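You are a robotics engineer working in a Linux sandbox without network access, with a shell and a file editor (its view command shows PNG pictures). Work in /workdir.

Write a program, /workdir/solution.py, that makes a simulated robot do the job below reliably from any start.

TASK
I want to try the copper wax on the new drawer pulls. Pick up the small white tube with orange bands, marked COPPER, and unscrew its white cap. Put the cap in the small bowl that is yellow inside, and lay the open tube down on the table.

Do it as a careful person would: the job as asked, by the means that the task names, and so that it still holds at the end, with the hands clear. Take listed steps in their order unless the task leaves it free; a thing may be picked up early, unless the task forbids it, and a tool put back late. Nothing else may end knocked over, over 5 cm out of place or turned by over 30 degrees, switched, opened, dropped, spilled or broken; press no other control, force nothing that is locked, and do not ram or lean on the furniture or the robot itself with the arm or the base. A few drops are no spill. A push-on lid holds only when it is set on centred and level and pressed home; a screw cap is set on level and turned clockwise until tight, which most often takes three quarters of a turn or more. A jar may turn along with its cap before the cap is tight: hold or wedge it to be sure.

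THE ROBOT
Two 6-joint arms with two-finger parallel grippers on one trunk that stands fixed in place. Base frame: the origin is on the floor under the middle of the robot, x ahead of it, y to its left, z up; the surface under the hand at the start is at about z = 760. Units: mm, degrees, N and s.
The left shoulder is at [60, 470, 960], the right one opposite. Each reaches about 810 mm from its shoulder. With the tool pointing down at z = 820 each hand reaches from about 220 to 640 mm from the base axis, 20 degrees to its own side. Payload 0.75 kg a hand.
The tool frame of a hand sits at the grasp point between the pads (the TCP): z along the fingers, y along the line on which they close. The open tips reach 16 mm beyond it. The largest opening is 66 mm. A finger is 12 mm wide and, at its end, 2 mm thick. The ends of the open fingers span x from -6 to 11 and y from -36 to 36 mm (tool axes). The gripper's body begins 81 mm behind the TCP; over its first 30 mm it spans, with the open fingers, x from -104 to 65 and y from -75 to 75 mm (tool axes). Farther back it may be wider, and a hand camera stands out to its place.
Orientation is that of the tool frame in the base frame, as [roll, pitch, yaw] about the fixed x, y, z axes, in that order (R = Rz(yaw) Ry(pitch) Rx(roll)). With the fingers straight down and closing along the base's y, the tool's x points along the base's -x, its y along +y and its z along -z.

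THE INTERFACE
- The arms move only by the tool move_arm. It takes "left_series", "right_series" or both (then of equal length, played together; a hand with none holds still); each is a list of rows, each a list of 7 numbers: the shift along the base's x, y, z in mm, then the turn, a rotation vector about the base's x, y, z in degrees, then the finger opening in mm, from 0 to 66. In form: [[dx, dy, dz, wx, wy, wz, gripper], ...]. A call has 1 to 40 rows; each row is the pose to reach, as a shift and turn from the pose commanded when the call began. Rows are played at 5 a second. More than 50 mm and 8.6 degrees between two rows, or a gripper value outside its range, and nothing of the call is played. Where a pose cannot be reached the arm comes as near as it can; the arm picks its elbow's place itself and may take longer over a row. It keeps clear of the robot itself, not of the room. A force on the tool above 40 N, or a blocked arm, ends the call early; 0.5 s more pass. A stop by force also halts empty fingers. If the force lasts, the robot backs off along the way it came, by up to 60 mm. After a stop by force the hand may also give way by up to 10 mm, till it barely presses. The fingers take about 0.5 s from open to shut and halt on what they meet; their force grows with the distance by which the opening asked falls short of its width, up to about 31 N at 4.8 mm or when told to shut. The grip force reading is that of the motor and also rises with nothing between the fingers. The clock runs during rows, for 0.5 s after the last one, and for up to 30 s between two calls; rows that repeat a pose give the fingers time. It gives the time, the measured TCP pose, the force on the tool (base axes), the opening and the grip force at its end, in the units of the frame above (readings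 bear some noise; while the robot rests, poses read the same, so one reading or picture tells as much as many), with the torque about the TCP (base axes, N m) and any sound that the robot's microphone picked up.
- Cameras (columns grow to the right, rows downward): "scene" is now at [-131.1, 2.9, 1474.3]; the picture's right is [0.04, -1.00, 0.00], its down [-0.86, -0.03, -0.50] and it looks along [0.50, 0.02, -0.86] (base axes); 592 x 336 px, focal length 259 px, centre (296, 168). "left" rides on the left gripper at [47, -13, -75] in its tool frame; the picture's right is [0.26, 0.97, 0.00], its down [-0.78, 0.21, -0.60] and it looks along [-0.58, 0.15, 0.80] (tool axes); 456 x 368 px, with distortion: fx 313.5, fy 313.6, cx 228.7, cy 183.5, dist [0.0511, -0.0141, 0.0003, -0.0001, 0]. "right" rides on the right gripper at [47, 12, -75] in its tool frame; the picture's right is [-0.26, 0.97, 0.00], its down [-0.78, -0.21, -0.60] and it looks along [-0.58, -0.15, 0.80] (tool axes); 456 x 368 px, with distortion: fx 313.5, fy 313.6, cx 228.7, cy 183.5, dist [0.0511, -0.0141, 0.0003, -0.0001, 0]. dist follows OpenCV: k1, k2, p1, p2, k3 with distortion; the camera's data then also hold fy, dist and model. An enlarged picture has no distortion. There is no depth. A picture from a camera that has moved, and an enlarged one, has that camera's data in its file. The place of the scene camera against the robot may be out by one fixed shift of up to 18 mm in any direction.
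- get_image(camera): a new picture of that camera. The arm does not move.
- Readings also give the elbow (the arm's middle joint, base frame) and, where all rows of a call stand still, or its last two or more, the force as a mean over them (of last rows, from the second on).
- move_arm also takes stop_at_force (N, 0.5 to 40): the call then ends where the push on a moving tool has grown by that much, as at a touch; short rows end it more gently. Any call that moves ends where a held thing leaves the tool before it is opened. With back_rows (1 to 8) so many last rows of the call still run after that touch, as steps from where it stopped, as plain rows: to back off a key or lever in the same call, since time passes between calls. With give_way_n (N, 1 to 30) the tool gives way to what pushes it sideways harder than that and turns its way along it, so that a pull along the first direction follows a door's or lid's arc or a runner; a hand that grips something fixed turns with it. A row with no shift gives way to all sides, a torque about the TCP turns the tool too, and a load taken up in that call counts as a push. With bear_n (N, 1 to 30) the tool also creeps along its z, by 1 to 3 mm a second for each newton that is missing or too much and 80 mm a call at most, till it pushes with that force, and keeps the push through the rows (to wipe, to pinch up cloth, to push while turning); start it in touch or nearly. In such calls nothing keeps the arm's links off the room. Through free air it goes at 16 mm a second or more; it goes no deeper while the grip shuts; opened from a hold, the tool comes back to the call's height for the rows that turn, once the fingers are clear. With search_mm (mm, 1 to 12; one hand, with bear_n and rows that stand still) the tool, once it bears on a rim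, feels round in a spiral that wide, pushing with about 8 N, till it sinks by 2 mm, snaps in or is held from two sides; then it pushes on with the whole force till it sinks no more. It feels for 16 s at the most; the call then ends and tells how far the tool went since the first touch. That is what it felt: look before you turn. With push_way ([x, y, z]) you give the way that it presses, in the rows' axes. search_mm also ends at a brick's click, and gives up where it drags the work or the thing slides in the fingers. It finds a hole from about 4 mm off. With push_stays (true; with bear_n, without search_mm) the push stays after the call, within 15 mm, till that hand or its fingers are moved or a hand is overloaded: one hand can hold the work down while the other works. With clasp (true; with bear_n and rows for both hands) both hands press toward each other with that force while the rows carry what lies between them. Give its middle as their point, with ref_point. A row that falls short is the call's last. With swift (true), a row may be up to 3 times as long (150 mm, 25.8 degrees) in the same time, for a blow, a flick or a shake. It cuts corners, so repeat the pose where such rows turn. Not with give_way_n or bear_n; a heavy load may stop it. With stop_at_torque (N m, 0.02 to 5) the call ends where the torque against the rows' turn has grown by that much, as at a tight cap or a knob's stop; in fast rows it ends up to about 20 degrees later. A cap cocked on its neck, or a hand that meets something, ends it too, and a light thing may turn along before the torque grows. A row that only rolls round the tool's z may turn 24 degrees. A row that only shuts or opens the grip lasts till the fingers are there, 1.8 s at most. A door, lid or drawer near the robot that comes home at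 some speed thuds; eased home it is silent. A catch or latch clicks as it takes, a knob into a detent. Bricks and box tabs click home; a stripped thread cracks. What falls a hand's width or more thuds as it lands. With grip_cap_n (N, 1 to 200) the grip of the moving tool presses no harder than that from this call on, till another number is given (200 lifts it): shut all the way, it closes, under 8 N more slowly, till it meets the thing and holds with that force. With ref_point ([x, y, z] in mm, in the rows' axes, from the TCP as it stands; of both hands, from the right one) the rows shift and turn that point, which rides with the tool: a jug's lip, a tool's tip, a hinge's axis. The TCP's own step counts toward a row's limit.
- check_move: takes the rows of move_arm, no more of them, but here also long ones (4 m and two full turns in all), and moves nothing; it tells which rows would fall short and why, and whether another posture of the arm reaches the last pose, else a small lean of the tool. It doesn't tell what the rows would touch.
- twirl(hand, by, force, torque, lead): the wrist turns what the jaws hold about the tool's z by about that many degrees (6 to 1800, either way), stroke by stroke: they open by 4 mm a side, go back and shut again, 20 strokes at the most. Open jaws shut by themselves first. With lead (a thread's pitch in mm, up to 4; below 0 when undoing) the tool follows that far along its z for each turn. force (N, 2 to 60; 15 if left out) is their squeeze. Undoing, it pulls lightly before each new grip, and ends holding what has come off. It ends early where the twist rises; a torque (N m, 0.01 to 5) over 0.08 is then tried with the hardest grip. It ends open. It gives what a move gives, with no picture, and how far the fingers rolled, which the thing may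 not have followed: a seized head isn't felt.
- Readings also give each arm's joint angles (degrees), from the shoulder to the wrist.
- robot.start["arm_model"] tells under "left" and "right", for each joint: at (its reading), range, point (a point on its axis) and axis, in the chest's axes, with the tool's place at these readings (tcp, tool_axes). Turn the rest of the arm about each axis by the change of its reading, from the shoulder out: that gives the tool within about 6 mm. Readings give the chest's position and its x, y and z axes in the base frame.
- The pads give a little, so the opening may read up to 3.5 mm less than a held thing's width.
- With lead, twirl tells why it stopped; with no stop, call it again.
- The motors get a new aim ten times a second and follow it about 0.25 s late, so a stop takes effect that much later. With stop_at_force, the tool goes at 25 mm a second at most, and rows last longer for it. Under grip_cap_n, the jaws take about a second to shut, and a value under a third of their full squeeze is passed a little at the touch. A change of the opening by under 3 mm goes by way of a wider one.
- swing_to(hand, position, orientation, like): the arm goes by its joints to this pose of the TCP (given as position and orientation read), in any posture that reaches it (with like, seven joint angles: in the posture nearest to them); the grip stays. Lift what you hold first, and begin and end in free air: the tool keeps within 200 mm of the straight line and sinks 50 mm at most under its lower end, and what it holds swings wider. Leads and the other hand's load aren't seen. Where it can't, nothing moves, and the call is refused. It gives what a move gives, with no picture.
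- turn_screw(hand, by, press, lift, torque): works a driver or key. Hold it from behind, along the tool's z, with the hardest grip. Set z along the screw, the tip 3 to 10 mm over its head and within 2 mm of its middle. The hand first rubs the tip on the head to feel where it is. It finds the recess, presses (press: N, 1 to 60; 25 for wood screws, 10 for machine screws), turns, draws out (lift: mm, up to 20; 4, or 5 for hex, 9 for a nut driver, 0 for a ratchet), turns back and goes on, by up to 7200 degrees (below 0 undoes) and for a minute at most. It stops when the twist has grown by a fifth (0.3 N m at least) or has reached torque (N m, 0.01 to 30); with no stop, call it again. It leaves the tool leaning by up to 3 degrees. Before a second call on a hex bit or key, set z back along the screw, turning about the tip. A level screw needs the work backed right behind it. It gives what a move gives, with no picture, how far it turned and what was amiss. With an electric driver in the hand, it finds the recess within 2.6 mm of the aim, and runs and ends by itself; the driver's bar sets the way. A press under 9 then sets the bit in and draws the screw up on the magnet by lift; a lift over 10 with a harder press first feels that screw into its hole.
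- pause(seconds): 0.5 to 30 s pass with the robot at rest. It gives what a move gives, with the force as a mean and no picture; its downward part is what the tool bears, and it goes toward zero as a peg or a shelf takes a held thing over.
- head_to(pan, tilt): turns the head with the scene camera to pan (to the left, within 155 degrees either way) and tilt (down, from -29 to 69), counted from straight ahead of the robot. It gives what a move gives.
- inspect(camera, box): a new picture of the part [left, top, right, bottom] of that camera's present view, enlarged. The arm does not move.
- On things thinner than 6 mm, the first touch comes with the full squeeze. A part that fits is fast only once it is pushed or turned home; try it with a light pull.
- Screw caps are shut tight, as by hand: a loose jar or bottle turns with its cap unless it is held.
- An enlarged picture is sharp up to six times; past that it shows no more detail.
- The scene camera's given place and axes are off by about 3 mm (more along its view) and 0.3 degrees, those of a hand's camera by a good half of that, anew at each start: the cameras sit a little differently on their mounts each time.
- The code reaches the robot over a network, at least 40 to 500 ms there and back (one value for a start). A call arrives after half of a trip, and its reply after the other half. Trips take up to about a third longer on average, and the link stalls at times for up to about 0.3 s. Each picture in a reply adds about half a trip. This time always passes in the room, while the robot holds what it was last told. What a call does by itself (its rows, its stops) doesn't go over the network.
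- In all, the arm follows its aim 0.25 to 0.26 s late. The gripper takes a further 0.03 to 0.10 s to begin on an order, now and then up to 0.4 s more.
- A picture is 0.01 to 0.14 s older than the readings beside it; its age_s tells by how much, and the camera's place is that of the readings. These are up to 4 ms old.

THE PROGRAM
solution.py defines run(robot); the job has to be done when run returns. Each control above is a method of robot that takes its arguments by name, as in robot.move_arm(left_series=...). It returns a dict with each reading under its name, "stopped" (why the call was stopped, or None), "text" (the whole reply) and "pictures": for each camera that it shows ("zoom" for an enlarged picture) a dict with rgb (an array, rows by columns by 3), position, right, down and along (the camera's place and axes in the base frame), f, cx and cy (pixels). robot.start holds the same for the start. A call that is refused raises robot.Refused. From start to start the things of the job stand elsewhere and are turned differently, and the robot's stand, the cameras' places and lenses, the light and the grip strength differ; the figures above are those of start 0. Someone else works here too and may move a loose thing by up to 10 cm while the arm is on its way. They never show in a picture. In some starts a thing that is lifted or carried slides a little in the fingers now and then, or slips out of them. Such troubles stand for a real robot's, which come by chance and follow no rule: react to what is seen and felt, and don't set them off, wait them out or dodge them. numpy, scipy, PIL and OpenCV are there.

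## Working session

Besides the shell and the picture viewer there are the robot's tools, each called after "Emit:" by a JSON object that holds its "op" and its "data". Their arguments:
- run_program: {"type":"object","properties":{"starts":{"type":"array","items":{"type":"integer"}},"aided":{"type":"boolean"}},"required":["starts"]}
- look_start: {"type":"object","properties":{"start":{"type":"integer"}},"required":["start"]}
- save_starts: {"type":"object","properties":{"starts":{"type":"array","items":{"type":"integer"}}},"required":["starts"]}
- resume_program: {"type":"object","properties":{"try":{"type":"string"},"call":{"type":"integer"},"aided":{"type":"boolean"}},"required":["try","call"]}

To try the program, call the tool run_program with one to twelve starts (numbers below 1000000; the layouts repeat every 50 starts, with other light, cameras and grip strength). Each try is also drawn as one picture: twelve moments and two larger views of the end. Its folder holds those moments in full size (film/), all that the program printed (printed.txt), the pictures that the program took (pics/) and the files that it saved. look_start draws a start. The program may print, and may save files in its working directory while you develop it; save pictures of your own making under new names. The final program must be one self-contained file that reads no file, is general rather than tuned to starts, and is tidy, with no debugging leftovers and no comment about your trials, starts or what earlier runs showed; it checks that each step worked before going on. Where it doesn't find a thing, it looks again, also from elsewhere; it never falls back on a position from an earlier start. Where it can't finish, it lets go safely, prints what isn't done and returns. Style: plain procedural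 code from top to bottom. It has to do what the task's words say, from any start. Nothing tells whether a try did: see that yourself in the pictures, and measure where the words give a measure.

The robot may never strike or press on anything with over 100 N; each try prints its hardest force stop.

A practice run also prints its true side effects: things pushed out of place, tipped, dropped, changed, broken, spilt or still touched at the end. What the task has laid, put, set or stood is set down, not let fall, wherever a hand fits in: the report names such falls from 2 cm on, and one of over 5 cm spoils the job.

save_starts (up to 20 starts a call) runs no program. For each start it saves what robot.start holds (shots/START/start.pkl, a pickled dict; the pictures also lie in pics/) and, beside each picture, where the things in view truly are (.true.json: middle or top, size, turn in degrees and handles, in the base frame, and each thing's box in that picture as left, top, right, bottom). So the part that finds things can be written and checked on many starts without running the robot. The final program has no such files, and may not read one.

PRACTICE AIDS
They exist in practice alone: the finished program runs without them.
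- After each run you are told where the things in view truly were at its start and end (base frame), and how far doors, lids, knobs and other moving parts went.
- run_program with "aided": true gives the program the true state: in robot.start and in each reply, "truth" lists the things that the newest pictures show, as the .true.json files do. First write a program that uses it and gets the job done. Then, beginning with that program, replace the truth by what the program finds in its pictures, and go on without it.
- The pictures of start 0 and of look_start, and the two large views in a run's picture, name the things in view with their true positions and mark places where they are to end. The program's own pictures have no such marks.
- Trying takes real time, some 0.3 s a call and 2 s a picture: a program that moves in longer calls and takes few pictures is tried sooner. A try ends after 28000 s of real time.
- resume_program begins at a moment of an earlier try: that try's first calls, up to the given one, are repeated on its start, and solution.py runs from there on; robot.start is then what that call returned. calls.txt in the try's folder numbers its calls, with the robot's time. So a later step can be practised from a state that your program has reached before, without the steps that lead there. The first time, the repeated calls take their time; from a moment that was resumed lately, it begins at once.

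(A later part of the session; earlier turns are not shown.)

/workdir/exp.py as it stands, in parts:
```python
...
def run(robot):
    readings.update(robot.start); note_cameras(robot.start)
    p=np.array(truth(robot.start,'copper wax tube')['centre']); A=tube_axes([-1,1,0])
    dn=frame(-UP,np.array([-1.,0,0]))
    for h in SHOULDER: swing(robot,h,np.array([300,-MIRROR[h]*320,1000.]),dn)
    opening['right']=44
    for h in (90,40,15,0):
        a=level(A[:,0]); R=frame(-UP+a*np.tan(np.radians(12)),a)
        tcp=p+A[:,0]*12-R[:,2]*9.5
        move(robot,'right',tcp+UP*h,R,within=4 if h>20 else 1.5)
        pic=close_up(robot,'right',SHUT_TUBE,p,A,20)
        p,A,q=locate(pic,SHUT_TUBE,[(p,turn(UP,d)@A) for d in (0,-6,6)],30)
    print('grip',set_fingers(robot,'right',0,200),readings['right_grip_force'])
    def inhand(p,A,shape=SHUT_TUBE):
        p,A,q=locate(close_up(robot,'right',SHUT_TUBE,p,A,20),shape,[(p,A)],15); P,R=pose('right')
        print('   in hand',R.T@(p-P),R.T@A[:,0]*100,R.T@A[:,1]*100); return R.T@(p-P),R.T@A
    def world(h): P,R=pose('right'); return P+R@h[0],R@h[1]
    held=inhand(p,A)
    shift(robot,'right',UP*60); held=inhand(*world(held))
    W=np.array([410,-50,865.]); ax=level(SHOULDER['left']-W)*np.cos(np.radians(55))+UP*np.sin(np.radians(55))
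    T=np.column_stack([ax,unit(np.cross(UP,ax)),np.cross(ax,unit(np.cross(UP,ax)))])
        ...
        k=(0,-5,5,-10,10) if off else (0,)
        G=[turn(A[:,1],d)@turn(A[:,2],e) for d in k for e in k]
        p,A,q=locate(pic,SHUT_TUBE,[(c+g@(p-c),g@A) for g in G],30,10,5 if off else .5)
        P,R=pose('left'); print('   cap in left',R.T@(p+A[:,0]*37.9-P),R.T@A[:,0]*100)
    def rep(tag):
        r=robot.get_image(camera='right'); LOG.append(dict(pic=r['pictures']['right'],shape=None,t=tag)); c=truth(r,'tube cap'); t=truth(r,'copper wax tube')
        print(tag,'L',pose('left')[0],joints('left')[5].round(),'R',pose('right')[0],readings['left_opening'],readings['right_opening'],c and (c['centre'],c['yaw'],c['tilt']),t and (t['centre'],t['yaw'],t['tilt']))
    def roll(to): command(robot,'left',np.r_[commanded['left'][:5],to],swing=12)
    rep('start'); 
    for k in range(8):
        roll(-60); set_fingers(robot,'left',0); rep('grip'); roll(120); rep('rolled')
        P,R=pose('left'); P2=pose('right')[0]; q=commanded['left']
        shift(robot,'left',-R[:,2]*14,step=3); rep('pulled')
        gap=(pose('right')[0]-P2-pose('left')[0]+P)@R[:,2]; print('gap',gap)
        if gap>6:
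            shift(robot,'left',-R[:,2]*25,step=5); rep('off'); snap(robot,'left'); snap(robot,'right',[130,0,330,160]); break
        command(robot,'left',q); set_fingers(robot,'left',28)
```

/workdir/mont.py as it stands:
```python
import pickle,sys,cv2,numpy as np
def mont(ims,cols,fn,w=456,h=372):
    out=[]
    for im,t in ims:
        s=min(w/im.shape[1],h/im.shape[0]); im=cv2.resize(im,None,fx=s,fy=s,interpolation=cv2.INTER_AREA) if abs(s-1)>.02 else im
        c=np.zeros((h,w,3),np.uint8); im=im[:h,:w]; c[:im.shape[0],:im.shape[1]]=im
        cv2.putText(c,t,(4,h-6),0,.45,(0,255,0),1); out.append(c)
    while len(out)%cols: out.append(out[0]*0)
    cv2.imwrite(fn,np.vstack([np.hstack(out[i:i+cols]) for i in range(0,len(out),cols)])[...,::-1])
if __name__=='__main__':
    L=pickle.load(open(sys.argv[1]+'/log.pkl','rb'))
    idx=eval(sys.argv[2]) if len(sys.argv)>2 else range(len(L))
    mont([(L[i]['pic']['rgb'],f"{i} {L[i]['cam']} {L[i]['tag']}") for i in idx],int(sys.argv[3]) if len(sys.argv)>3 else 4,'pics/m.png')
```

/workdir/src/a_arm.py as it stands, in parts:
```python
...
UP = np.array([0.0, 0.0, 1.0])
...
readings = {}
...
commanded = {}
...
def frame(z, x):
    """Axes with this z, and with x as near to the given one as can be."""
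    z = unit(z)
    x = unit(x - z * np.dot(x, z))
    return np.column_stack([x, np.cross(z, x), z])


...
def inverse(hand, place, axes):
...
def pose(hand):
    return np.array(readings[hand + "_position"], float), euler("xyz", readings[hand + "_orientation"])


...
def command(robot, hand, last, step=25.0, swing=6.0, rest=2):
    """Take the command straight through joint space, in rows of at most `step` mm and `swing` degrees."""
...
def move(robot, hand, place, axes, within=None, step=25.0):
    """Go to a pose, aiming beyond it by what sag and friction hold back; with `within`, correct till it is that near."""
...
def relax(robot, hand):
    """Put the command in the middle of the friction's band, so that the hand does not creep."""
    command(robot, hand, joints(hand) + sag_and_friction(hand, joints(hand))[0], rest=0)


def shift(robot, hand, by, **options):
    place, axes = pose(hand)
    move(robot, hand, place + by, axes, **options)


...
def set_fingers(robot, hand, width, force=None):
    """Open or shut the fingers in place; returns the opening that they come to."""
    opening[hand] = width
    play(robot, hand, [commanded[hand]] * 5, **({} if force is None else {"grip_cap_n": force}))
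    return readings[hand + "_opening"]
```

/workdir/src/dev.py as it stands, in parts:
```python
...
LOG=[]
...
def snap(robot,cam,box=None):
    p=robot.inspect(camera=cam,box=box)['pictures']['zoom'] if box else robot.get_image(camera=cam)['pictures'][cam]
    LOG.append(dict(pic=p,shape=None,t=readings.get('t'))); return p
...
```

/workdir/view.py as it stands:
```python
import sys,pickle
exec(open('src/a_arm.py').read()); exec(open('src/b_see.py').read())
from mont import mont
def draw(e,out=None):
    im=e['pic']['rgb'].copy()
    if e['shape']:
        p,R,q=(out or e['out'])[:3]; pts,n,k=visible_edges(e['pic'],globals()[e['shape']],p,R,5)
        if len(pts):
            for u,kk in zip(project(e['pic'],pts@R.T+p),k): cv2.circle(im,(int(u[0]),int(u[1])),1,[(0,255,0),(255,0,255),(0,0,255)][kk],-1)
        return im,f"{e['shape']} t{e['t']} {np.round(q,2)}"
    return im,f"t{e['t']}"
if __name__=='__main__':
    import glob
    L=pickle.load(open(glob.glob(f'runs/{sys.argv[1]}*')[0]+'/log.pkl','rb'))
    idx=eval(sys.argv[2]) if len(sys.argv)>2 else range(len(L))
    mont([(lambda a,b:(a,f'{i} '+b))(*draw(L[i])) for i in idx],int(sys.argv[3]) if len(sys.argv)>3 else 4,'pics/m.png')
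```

View /workdir/pics/m.png

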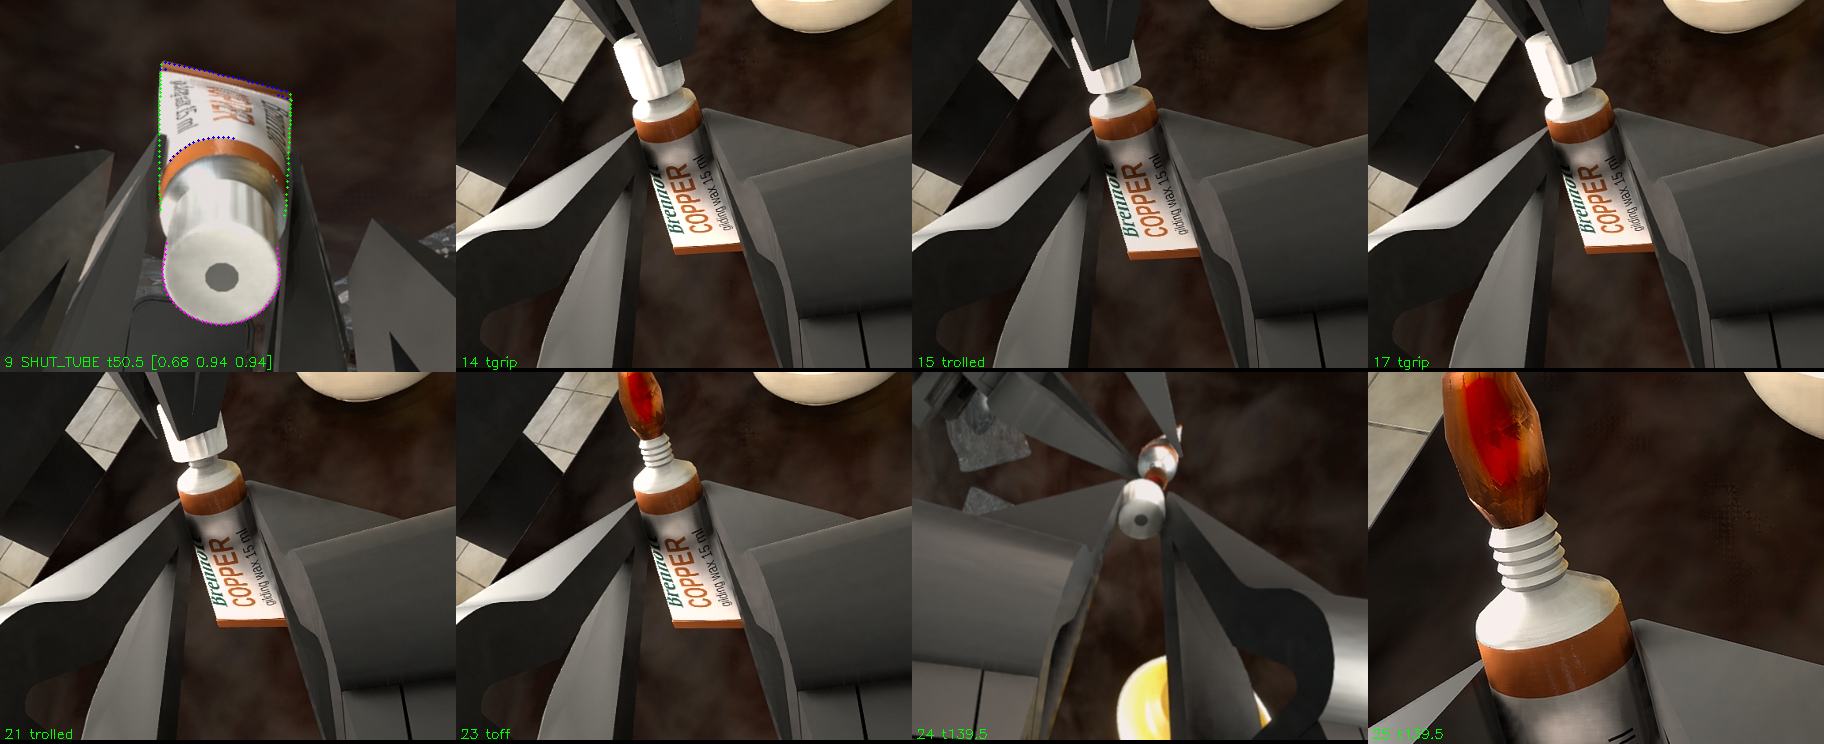

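```bash
cd /workdir
tail -22 runs/015*/calls.txt | tr '\n' ';'; cat > exp2.py <<'E'
def run(robot):
    def mv(h,rows,**k): readings.update(robot.move_arm(**{h+'_series':rows},**k))
    def rep(tag):
        r=robot.inspect(camera='right',box=[110,0,330,178]); LOG.append(dict(pic=r['pictures']['zoom'],shape=None,t=tag)); print(tag,readings['t'],readings['right_opening'],readings['right_grip_force'])
    mv('right',[[0,0,0,0,0,0,0]]*5,grip_cap_n=4); rep('4N')
    z=-pose('left')[1][:,2]
    mv('left',[[*(z*k*4+UP*min(k*4,10)),0,0,0,0] for k in range(1,11)]); rep('off')
    readings.update(robot.pause(seconds=15)); rep('4N+15s')
    for f in (6,8,10,12,15,18,22,26):
        mv('right',[[0,0,0,0,0,0,0]]*5,grip_cap_n=f); readings.update(robot.pause(seconds=12)); rep('%dN'%f)
E
cat src/a_arm.py src/b_see.py exp2.py src/dev.py > solution.py
```

```text
55 102.2 s move_arm;56 102.7 s get_image;57 106.7 s move_arm;58 108.6 s move_arm;59 109.0 s get_image;60 112.9 s move_arm;61 113.3 s get_image;62 115.3 s move_arm;63 117.8 s move_arm;64 121.4 s move_arm;65 123.3 s move_arm;66 125.5 s move_arm;67 126.1 s get_image;68 129.9 s move_arm;69 131.8 s move_arm;70 132.3 s get_image;71 136.3 s move_arm;72 136.7 s get_image;73 139.5 s move_arm;74 140.0 s get_image;75 140.6 s get_image;76 141.3 s inspect;
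```

```bash
cd /workdir; python3 - <<'E'
s=open('exp2.py').read()
s=s.replace("    z=-pose('left')[1][:,2]\n","    z=-pose('left')[1][:,2]\n    for i in range(2): mv('left',[[0,0,0,*(z*k*10),0] for k in range(1,10)])\n    rep('rolled')\n")
open('exp2.py','w').write(s)
E
cat src/a_arm.py src/b_see.py exp2.py src/dev.py > solution.py
```

```text
(no output)
```

Emit:
{"op": "resume_program", "data": {"try": "015_start36", "call": 67}}

```text
start 36: the program ran to its end; ended at 276 s after 33 calls; force stops 0; side effects: copper tube is still touched; picture: runs/016_start36/film.png
truly, at the start (base frame, mm): copper wax tube middle [412.0, -73.0, 767.0], turned -135.0 degrees; small bowl middle [401.0, 146.0, 783.0], turned -87.0 degrees; tube cap middle [385.0, -47.0, 772.0], turned -135.0 degrees; empty sleeve middle [560.0, -328.0, 761.0]; wrapped cup pull middle [622.0, -154.0, 772.0], turned 100.0 degrees; pull sleeve middle [620.0, -143.0, 770.0]; cup pull middle [619.0, 168.0, 771.0], turned 10.0 degrees; wrapped cup pull middle [630.0, 43.0, 772.0], turned -110.0 degrees; pull sleeve middle [627.0, 32.0, 770.0]; pull sleeve middle [733.0, -300.0, 770.0]; wrapped cup pull middle [744.0, -296.0, 772.0], turned -165.0 degrees
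truly, at the end (base frame, mm): copper wax tube middle [408.0, -50.0, 851.0], turned -170.0 degrees; small bowl middle [401.0, 146.0, 783.0], turned -87.0 degrees; tube cap middle [390.0, 14.0, 768.0], turned 58.0 degrees; pull sleeve middle [627.0, 32.0, 770.0]; wrapped cup pull middle [630.0, 43.0, 772.0], turned -110.0 degrees; cup pull middle [619.0, 168.0, 771.0], turned 10.0 degrees; empty sleeve middle [560.0, -328.0, 761.0]; pull sleeve middle [733.0, -300.0, 770.0]; cup pull middle [686.0, 259.0, 771.0], turned -168.0 degrees; machine screw middle [758.0, 192.0, 764.0], turned -142.0 degrees; machine screw middle [752.0, 195.0, 764.0], turned 37.0 degrees; screw bag middle [758.0, 192.0, 764.0]
4N 123.8 19.2 5.8
rolled 130.1 19.2 6.2
off 133.7 19.2 5.8
4N+15s 150.3 19.2 5.3
6N 165.8 19.2 5.8
8N 181.4 19.2 6.8
10N 197.0 18.9 8.8
12N 212.5 18.9 12.2
15N 228.3 18.9 12.2
18N 243.9 18.8 15.9
22N 259.4 18.5 19.4
26N 275.0 18.5 20.0
```

```bash
cd /workdir; python3 view.py 016 "range(12)"
```

```text
(no output)
```

View /workdir/pics/m.png

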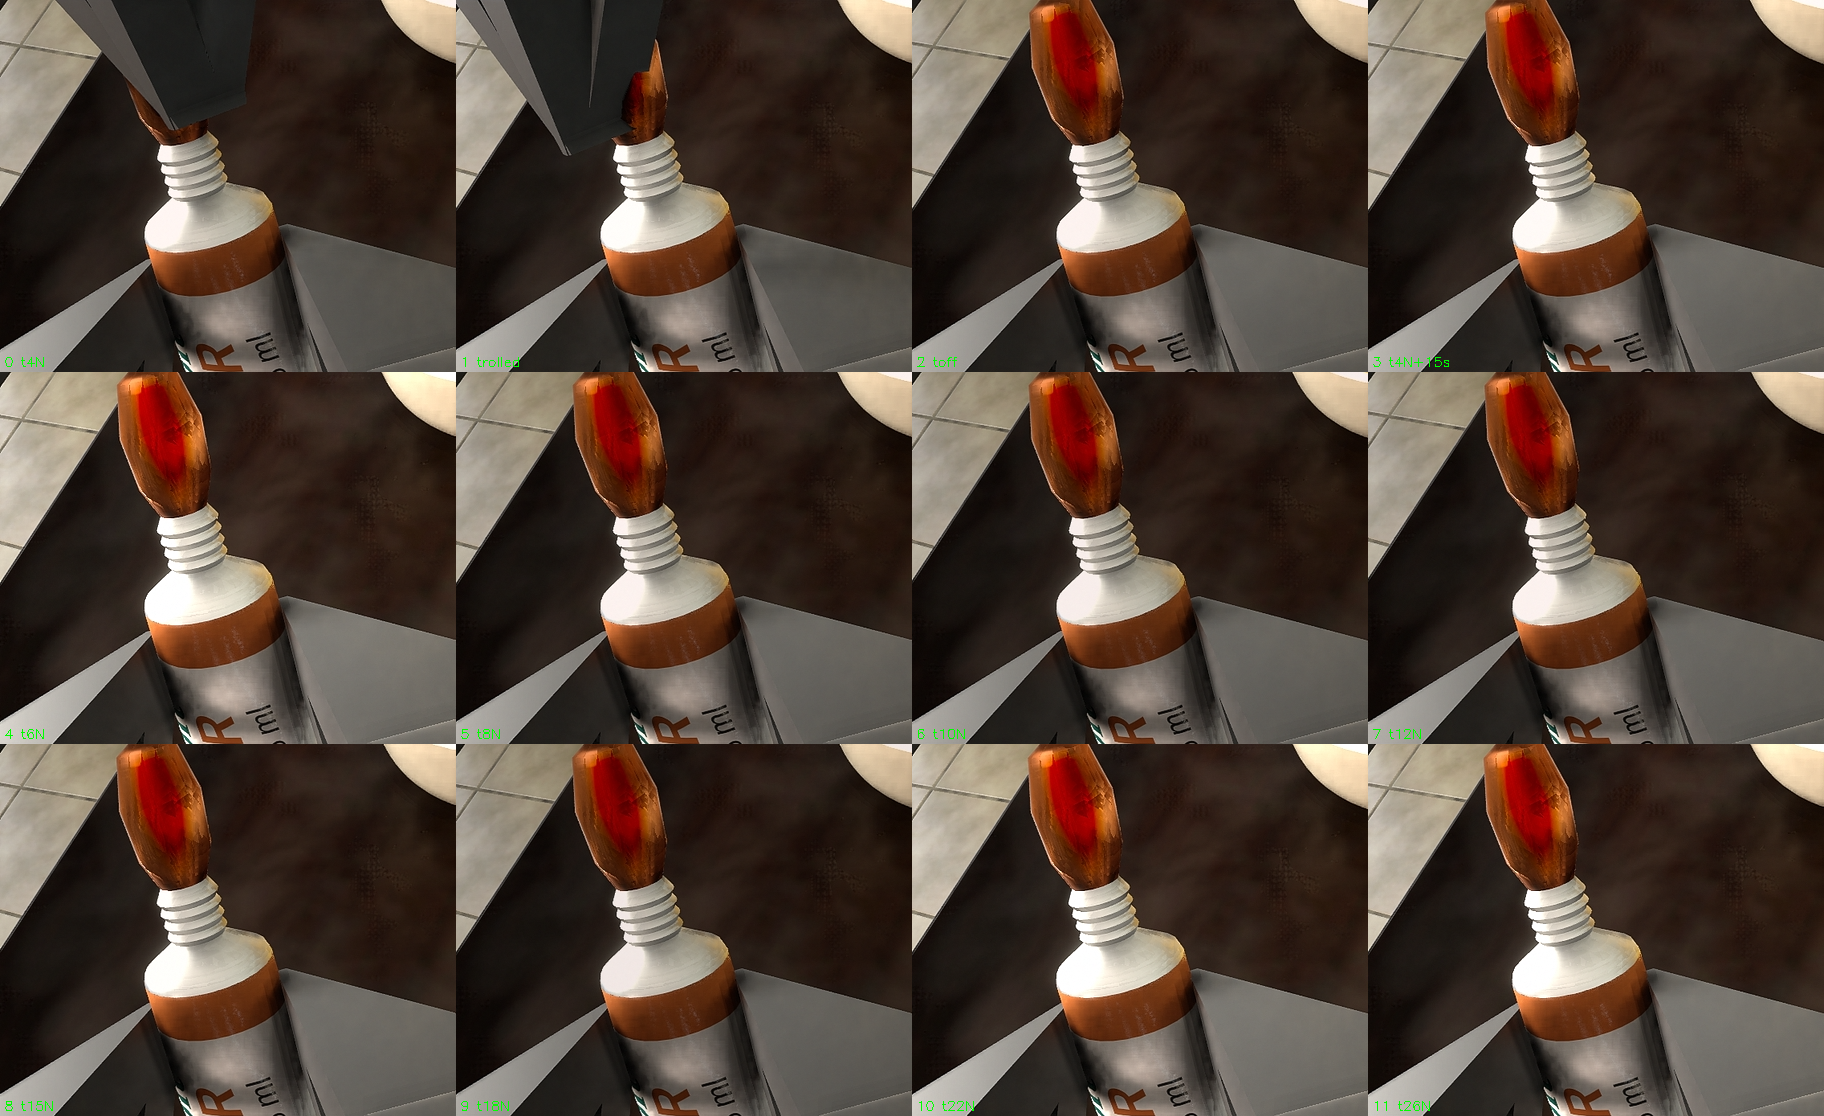

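```bash
cd /workdir
python3 - <<'E'
s=open('exp.py').read()
s=s.replace("set_fingers(robot,'right',0,200)","set_fingers(robot,'right',0,F1)").replace("    dn=frame(","    F1={-73:8,-23:200}[p[1]]\n    dn=frame(")
i=s.index("    rep('start'); ")
s=s[:i]+'''    rep('start'); P,R=pose('left'); goal=inverse('left',P,R)
    for k in range(4):
        roll(-150); set_fingers(robot,'left',0); rep('grip'); roll(-50); rep('loose'); set_fingers(robot,'right',0,6); roll(160); rep('rolled')
        P1,R1=pose('left'); P2=pose('right')[0]; q=commanded['left']
        shift(robot,'left',-R[:,2]*10,step=3); rep('pulled')
        gap=(pose('right')[0]-P2-pose('left')[0]+P1)@R[:,2]; print('gap',gap)
        if gap>5:
            shift(robot,'left',-R[:,2]*35,step=5); break
        command(robot,'left',q); set_fingers(robot,'left',28); roll(goal[5]); move(robot,'left',P,R,within=1.5)
    for f in (6,8,10,12,14,17,20,24):
        set_fingers(robot,'right',0,f); readings.update(robot.pause(seconds=6)); snap(robot,'right',[110,0,330,178]); LOG[-1]['t']='%dN %.1f'%(f,readings['right_grip_force'])
'''
open('exp.py','w').write(s)
E
cat src/a_arm.py src/b_see.py exp.py src/dev.py > solution.py
cat > out.sh <<'E'
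#!/bin/bash
# out.sh RUN PATTERN
for d in runs/$1*; do echo "== $d"; grep -E "$2" $d/printed.txt | cut -c1-${3:-170}; done
E
chmod +x out.sh
```

```text
(no output)
```

Emit:
{"op": "run_program", "data": {"starts": [36,14], "aided": true}}

```text
start 36: the program ran to its end; ended at 195 s after 89 calls; force stops 0; side effects: copper tube is still touched; copper tube/cap is still touched; picture: runs/017_start36/film.png
truly, at the start (base frame, mm): copper wax tube middle [412.0, -73.0, 767.0], turned -135.0 degrees; small bowl middle [401.0, 146.0, 783.0], turned -87.0 degrees; tube cap middle [385.0, -47.0, 772.0], turned -135.0 degrees; empty sleeve middle [560.0, -328.0, 761.0]; wrapped cup pull middle [622.0, -154.0, 772.0], turned 100.0 degrees; pull sleeve middle [620.0, -143.0, 770.0]; cup pull middle [619.0, 168.0, 771.0], turned 10.0 degrees; wrapped cup pull middle [630.0, 43.0, 772.0], turned -110.0 degrees; pull sleeve middle [627.0, 32.0, 770.0]; pull sleeve middle [733.0, -300.0, 770.0]; wrapped cup pull middle [744.0, -296.0, 772.0], turned -165.0 degrees
truly, at the end (base frame, mm): copper wax tube middle [409.0, -51.0, 854.0], turned -176.0 degrees; small bowl middle [401.0, 146.0, 783.0], turned -87.0 degrees; tube cap middle [387.0, -8.0, 931.0], turned 96.0 degrees; pull sleeve middle [627.0, 32.0, 770.0]; wrapped cup pull middle [630.0, 43.0, 772.0], turned -110.0 degrees; cup pull middle [619.0, 168.0, 771.0], turned 10.0 degrees; empty sleeve middle [560.0, -328.0, 761.0]; pull sleeve middle [733.0, -300.0, 770.0]; cup pull middle [686.0, 259.0, 771.0], turned -168.0 degrees; machine screw middle [758.0, 192.0, 764.0], turned -142.0 degrees; machine screw middle [752.0, 195.0, 764.0], turned 37.0 degrees; screw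 bag middle [758.0, 192.0, 764.0]
6.0 0.2 calls 2
[56.5 23.6 94.7 -1.7 26.5  2.1]
  see 7 SHUT_TUBE [414.9 -42.4 844. ] ax [-26.  46.  85.] d [ 7.7  8.2 -5.7] q [ 83. 100.  96.] 1.3s
   cap in left [-23.3  11.4  51.8] [ -5.5   4.8 -99.7]
t50 left [398. -12. 900.] err [ 0.3 -0.3  0.1] [0.2 0.2 0.2] F [1.6, -2.8, -0.8] open 36.0 0.1 calls 3
[ 53.8  31.4  81.3   5.8  35.9 -10. ]
  see 8 SHUT_TUBE [413.1 -43.7 845.5] ax [-26.  46.  85.] d [-1.8 -1.3  1.5] q [77. 93. 98.] 0.3s
   cap in left [-0.8 -2.3 26.3] [   0.5    0.2 -100. ]
t54 left [400. -21. 887.] err [-0.3 -0.  -0.1] [0.  0.2 0.1] F [2.9, -4.9, 0.7] open 36.0 0.0 calls 2
[ 54.1  33.7  79.7   6.1  34.9 -10.2]
  see 9 SHUT_TUBE [413.6 -44.1 845.5] ax [-26.  46.  85.] d [ 0.5 -0.4 -0.1] q [81. 95. 95.] 0.3s
   cap in left [-0.8  0.5 12. ] [  -0.1   -0.1 -100. ]
start L [399.9 -20.8 887.4] -10.0 R [410.4 -50.3 864.3] 36.0 20.2 ([398.0, -31.0, 884.0], -156.0, 35) ([409.0, -49.0, 852.0], -156.0, 35)
grip L [400.2 -20.6 887.9] -151.0 R [410.1 -50.2 864.3] 13.8 20.2 ([398.0, -30.0, 884.0], -156.0, 35) ([409.0, -49.0, 852.0], -156.0, 35)
loose L [399.8 -20.  887.4] -50.0 R [410.7 -50.8 864.5] 13.8 20.1 ([398.0, -31.0, 884.0], -57.0, 34) ([409.0, -50.0, 852.0], -157.0, 33)
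rolled L [399.9 -21.7 888.8] 160.0 R [410.8 -51.  864.5] 13.8 20.1 ([398.0, -30.0, 884.0], 157.0, 35) ([409.0, -50.0, 852.0], -159.0, 35)
t78 left [397. -17. 897.] err [-0.2 -0.7 -7.6] [ 0.5  0.4 -0.2] F [13.3, -20.0, -6.2] open 13.8 33.0 calls 1
pulled L [397.1 -17.8 889.7] 159.0 R [408.7 -48.  865.7] 13.8 19.3 ([396.0, -27.0, 885.0], 157.0, 34) ([406.0, -46.0, 853.0], -166.0, 34)
gap 0.34307882165551756
t93 left [400. -21. 887.] err [ 0.3 -0.6  0.9] [-0.3 -0.   0.2] F [2.6, -4.8, -0.3] open 27.5 0.0 calls 3
grip L [401.1 -21.3 889.2] -150.0 R [410.1 -50.3 865.1] 13.5 19.6 ([397.0, -30.0, 885.0], 157.0, 33) ([408.0, -48.0, 852.0], -168.0, 33)
loose L [402.1 -19.4 888.3] -51.0 R [411.3 -50.9 865.4] 13.5 19.3 ([400.0, -32.0, 887.0], -114.0, 33) ([410.0, -50.0, 853.0], -178.0, 32)
rolled L [400.6 -21.9 889.3] 159.0 R [411.3 -51.  864.9] 13.5 19.3 ([398.0, -28.0, 885.0], 98.0, 36) ([410.0, -51.0, 853.0], -176.0, 39)
t115 left [398. -17. 898.] err [ 0.2 -1.1 -0.5] [0.1 0.  0. ] F [11.8, -16.6, -4.5] open 13.5 33.1 calls 1
pulled L [398.2 -18.4 897.3] 160.0 R [410.4 -50.6 864.7] 13.5 19.3 ([396.0, -25.0, 893.0], 98.0, 36) ([409.0, -51.0, 854.0], -176.0, 41)
gap 8.77552797862598
t119 left [389.  -2. 927.] err [-0.  -1.4 -1. ] [0. 0. 0.] F [11.7, -16.5, -2.7] open 13.5 32.9 calls 1

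start 14: the program ran to its end; ended at 158 s after 87 calls; force stops 0; side effects: copper tube is still touched; copper tube/cap is still touched; picture: runs/017_start14/film.png
truly, at the start (base frame, mm): copper wax tube middle [412.0, -23.0, 767.0], turned -135.0 degrees; small bowl middle [335.0, 258.0, 783.0], turned -66.0 degrees; tube cap middle [385.0, 3.0, 772.0], turned -135.0 degrees; pull sleeve middle [627.0, 82.0, 770.0]; wrapped cup pull middle [630.0, 93.0, 772.0], turned -110.0 degrees; cup pull middle [620.0, 218.0, 771.0], turned 10.0 degrees; empty sleeve middle [560.0, -278.0, 761.0]; pull sleeve middle [620.0, -93.0, 770.0]; wrapped cup pull middle [622.0, -104.0, 772.0], turned 100.0 degrees
truly, at the end (base frame, mm): copper wax tube middle [404.0, -50.0, 843.0], turned -164.0 degrees; small bowl middle [335.0, 258.0, 783.0], turned -66.0 degrees; tube cap middle [374.0, -13.0, 917.0], turned 101.0 degrees; pull sleeve middle [620.0, -93.0, 770.0]; wrapped cup pull middle [622.0, -104.0, 772.0], turned 100.0 degrees; pull sleeve middle [627.0, 82.0, 770.0]; wrapped cup pull middle [630.0, 93.0, 772.0], turned -110.0 degrees; empty sleeve middle [560.0, -278.0, 761.0]; cup pull middle [620.0, 218.0, 771.0], turned 10.0 degrees; pull sleeve middle [732.0, -250.0, 770.0]; wrapped cup pull middle [743.0, -247.0, 772.0], turned -165.0 degrees
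.5, 2.1] open 35.9 0.0 calls 2
[55.9 24.1 94.9 -0.2 25.6 -0.2]
  see 7 SHUT_TUBE [404.1 -45.8 839.7] ax [-32.  44.  84.] d [-4.6  3.1 -5. ] q [69. 95. 91.] 2.2s
   cap in left [-18.7  -4.9  49.4] [ -4.2  -1.2 -99.9]
t38 left [383. -17. 895.] err [0.2 0.5 0.5] [ 0.4  0.3 -0. ] F [4.2, -6.9, 0.1] open 35.9 0.0 calls 3
[56.8 30.4 84.1 -2.2 33.   3.8]
  see 8 SHUT_TUBE [406.3 -44.8 841.3] ax [-31.  45.  84.] d [2.2 1.  1.6] q [74. 98. 96.] 0.3s
   cap in left [-1.6  2.1 27.1] [   0.7    0.7 -100. ]
t41 left [391. -23. 883.] err [-0.2  1.7  0.2] [0.2 0.  0.1] F [-2.9, 4.2, -2.7] open 35.9 0.0 calls 2
[56.3 32.8 82.6 -1.3 32.   2. ]
  see 9 SHUT_TUBE [406.2 -45.3 841.3] ax [-31.  45.  84.] d [-0.1 -0.5  0. ] q [66. 96. 98.] 0.3s
   cap in left [-1.6 -1.1 12.8] [   0.3    0.3 -100. ]
start L [390.7 -21.  883. ] 2.0 R [408.6 -50.6 860.1] 35.9 19.5 ([391.0, -32.0, 874.0], -154.0, 35) ([404.0, -50.0, 843.0], -154.0, 35)
grip L [391.2 -22.7 884.3] -150.0 R [408.6 -50.6 860.1] 14.1 19.3 ([391.0, -32.0, 873.0], -154.0, 37) ([404.0, -50.0, 843.0], -155.0, 37)
loose L [391.1 -22.4 884. ] -50.0 R [409.7 -51.6 860.4] 14.1 19.3 ([392.0, -33.0, 875.0], -56.0, 34) ([405.0, -51.0, 843.0], -156.0, 34)
rolled L [389.9 -23.6 885.1] 160.0 R [408.3 -51.2 859.8] 14.1 19.4 ([391.0, -31.0, 874.0], 159.0, 35) ([403.0, -50.0, 841.0], -164.0, 35)
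t60 left [387. -19. 894.] err [ 0.9 -1.  -7.4] [0.5 0.3 0.1] F [12.8, -19.4, -9.4] open 14.1 22.9 calls 1
pulled L [387.7 -20.2 886.1] 160.0 R [406.2 -48.4 860.9] 14.1 19.4 ([388.0, -28.0, 875.0], 159.0, 36) ([401.0, -47.0, 843.0], -164.0, 36)
gap 0.21239726077925378
t70 left [391. -21. 883.] err [ 0.6 -0.5  0.8] [-0.  -0.3 -0.1] F [-0.5, 1.4, -0.3] open 27.8 0.1 calls 2
grip L [390.4 -22.7 884.4] -150.0 R [408.2 -50.8 860.8] 14.3 19.4 ([390.0, -31.0, 875.0], 160.0, 34) ([403.0, -50.0, 842.0], -164.0, 34)
loose L [390.4 -22.3 884.1] -50.0 R [408.9 -51.4 860.9] 14.3 19.4 ([391.0, -32.0, 875.0], -110.0, 34) ([404.0, -50.0, 842.0], -164.0, 34)
rolled L [389.6 -22.9 884.8] 160.0 R [408.7 -51.4 860.7] 14.3 19.4 ([390.0, -31.0, 875.0], 101.0, 34) ([404.0, -51.0, 842.0], -164.0, 37)
t88 left [387. -18. 893.] err [-0.  -1.4 -3.1] [0.3 0.1 0.2] F [11.3, -18.6, -4.9] open 14.3 22.8 calls 1
pulled L [386.5 -19.9 890.1] 160.0 R [408.1 -50.9 860.6] 14.3 19.4 ([387.0, -28.0, 880.0], 101.0, 34) ([404.0, -50.0, 843.0], -164.0, 38)
gap 6.4250921507766945
t91 left [376.  -4. 920.] err [ 0.  -0.9 -2.2] [-0.1 -0.1 -0.1] F [12.3, -16.9, -4.7] open 14.3 22.8 calls 1
```

```bash
cd /workdir && ls && cat src/a_arm.py
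```

```text
exp.py
exp2.py
exp3.py
fit0.py
kin.py
lib0.py
mont.py
out.sh
pics
runs
shots
solution.py
src
start0
survey.py
t1.py
t2.py
t3.py
view.py
import cv2
import numpy as np
from scipy.ndimage import gaussian_filter, map_coordinates
from scipy.optimize import least_squares
from scipy.spatial.transform import Rotation

UP = np.array([0.0, 0.0, 1.0])
TABLE = 760.0

# The arms: shoulders, link lengths and joint limits.
SHOULDER = {"left": np.array([60.0, 470.0, 960.0]), "right": np.array([60.0, -470.0, 960.0])}
MIRROR = {"left": -1.0, "right": 1.0}
UPPER_ARM, FOREARM, WRIST_TO_TCP, ELBOW_OFFSET = 305.9, 300.0, 200.0, 11.3
TOOL_ON_WRIST = np.array([[0.0, 0.0, 1.0], [0.0, 1.0, 0.0], [-1.0, 0.0, 0.0]])
REACH = 592.0
JOINT_LOW = np.array([-170.0, -60.0, 5.0, -165.0, 8.0, -168.0])
JOINT_HIGH = np.array([170.0, 67.0, 170.0, 165.0, 122.0, 168.0])
TIP = 16.0

readings = {}
cameras = {}
opening = {"left": 66.0, "right": 66.0}
commanded = {}
extra_sag = {"left": np.zeros(6), "right": np.zeros(6)}


class Trouble(Exception):
    """A step did not work."""


# ---------------------------------------------------------------- geometry

def unit(v):
    return np.asarray(v, float) / np.linalg.norm(v)


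def level(v):
    return unit([v[0], v[1], 0.0])


def turn(axis, degrees):
    return Rotation.from_rotvec(unit(axis) * degrees, degrees=True).as_matrix()


def turn_between(first, second):
    return Rotation.from_matrix(second @ first.T).as_rotvec(degrees=True)


def angle_between(a, b):
    return np.degrees(np.arccos(np.clip(unit(a) @ unit(b), -1, 1)))


def frame(z, x):
    """Axes with this z, and with x as near to the given one as can be."""
    z = unit(z)
    x = unit(x - z * np.dot(x, z))
    return np.column_stack([x, np.cross(z, x), z])


def euler(order, angles):
    return Rotation.from_euler(order, angles, degrees=True).as_matrix()


def forward(hand, q):
    side = MIRROR[hand]
    forearm = euler("ZY", [side * q[0], q[1] + q[2] - 90])
    elbow = SHOULDER[hand] + euler("ZY", [side * q[0], q[1] + ELBOW_OFFSET])[:, 2] * UPPER_ARM
    axes = forearm @ euler("XYX", [side * q[3], q[4], side * q[5]]) @ TOOL_ON_WRIST
    return elbow + forearm[:, 0] * FOREARM + axes[:, 2] * WRIST_TO_TCP, axes


def inverse(hand, place, axes):
    side = MIRROR[hand]
    wrist = place - axes[:, 2] * WRIST_TO_TCP - SHOULDER[hand]
    bend = np.arccos(np.clip((wrist @ wrist - UPPER_ARM ** 2 - FOREARM ** 2) / (2 * UPPER_ARM * FOREARM), -1, 1))
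    lean = np.arctan2(np.hypot(*wrist[:2]), wrist[2]) - np.arctan2(FOREARM * np.sin(bend), UPPER_ARM + FOREARM * np.cos(bend))
    pan, lean, bend = np.degrees([np.arctan2(wrist[1], wrist[0]), lean, bend])
    in_forearm = euler("ZY", [pan, lean + bend - 90]).T @ axes @ TOOL_ON_WRIST.T
    twist, pitch, roll = Rotation.from_matrix(in_forearm).as_euler("XYX", degrees=True)
    return np.array([side * pan, lean - ELBOW_OFFSET, bend + ELBOW_OFFSET, side * twist, pitch, side * roll])


def reachable(hand, place, axes, margin=0.0):
    q = inverse(hand, place, axes)
    stretch = np.linalg.norm(place - axes[:, 2] * WRIST_TO_TCP - SHOULDER[hand])
    return stretch < REACH - margin and np.all(q > JOINT_LOW) and np.all(q < JOINT_HIGH)


# ---------------------------------------------------------------- moving

def pose(hand):
    return np.array(readings[hand + "_position"], float), euler("xyz", readings[hand + "_orientation"])


def joints(hand):
    return inverse(hand, *pose(hand))


def sag_and_friction(hand, q):
    """For each joint, in degrees: how far the command lies from it at rest, and how much farther it must lie to move it."""
    place, axes = forward(hand, q)
    out = np.hypot(*(place - axes[:, 2] * WRIST_TO_TCP / 2 - SHOULDER[hand])[:2])
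    sag = np.array([0, -out / 360, -0.4, 0, 0, 0]) + extra_sag[hand]
    return sag, np.array([0.08, 0.25 + out / 700, 0.3, 0.12, 0.15, 0.15])


def play(robot, hand, path, **options):
    """Command a list of joint postures, one a row."""
    start, start_axes = forward(hand, commanded[hand])
    rows = []
    for q in path:
        place, axes = forward(hand, q)
        rows.append([*map(float, place - start), *map(float, turn_between(start_axes, axes)), float(opening[hand])])
    readings.update(robot.move_arm(**{hand + "_series": rows}, **options))
    commanded[hand] = path[-1]
    if readings["stopped"]:
        commanded[hand] = joints(hand)
        raise Trouble("the %s hand was stopped: %s" % (hand, readings["stopped"]))


def command(robot, hand, last, step=25.0, swing=6.0, rest=2):
    """Take the command straight through joint space, in rows of at most `step` mm and `swing` degrees."""
    coarse = [forward(hand, q) for q in np.linspace(commanded[hand], last, 9)]
    rows = max(max(np.linalg.norm(b[0] - a[0]) / step, np.linalg.norm(turn_between(a[1], b[1])) / swing)
               for a, b in zip(coarse, coarse[1:]))
    path = list(np.linspace(commanded[hand], last, int(8 * rows) + 2)[1:]) + [last] * rest
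    per_call = int(160 / swing)
    for first in range(0, len(path), per_call):
        play(robot, hand, path[first:first + per_call])


def move(robot, hand, place, axes, within=None, step=25.0):
    """Go to a pose, aiming beyond it by what sag and friction hold back; with `within`, correct till it is that near."""
    if not reachable(hand, place, axes, margin=-9):
        raise Trouble("the %s hand cannot reach %s" % (hand, np.round(place)))
    goal = inverse(hand, place, axes)
    for attempt in range(5):
        before = joints(hand)
        sag, friction = sag_and_friction(hand, goal)
        way = np.clip((goal - before) / 0.12, -1, 1)
        lead = sag + friction * way
        if attempt:
            present = commanded[hand] - before
            lead = np.where((np.abs(way) == 1) & ((present - lead) * way > 0), present, lead)
        command(robot, hand, goal + lead, step)
        went = joints(hand) - before
        surprise = commanded[hand] - joints(hand) - sag - friction * np.sign(went)
        extra_sag[hand] += 0.3 * np.clip(surprise, -0.5, 0.5) * (np.abs(went) > 0.4)
        if within is None or np.linalg.norm(pose(hand)[0] - place) < within:
            break
    if within is not None:
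        relax(robot, hand)


def relax(robot, hand):
    """Put the command in the middle of the friction's band, so that the hand does not creep."""
    command(robot, hand, joints(hand) + sag_and_friction(hand, joints(hand))[0], rest=0)


def shift(robot, hand, by, **options):
    place, axes = pose(hand)
    move(robot, hand, place + by, axes, **options)


def swing(robot, hand, place, axes):
    """Go to a pose by the robot's own joint move, after which the command is known exactly."""
    q = inverse(hand, place, axes)
    orientation = Rotation.from_matrix(axes).as_euler("xyz", degrees=True)
    readings.update(robot.swing_to(hand=hand, position=place.tolist(), orientation=orientation.tolist(),
                                   like=np.insert(q, 2, 0.0).tolist()))
    commanded[hand] = q


def set_fingers(robot, hand, width, force=None):
    """Open or shut the fingers in place; returns the opening that they come to."""
    opening[hand] = width
    play(robot, hand, [commanded[hand]] * 5, **({} if force is None else {"grip_cap_n": force}))
    return readings[hand + "_opening"]
```

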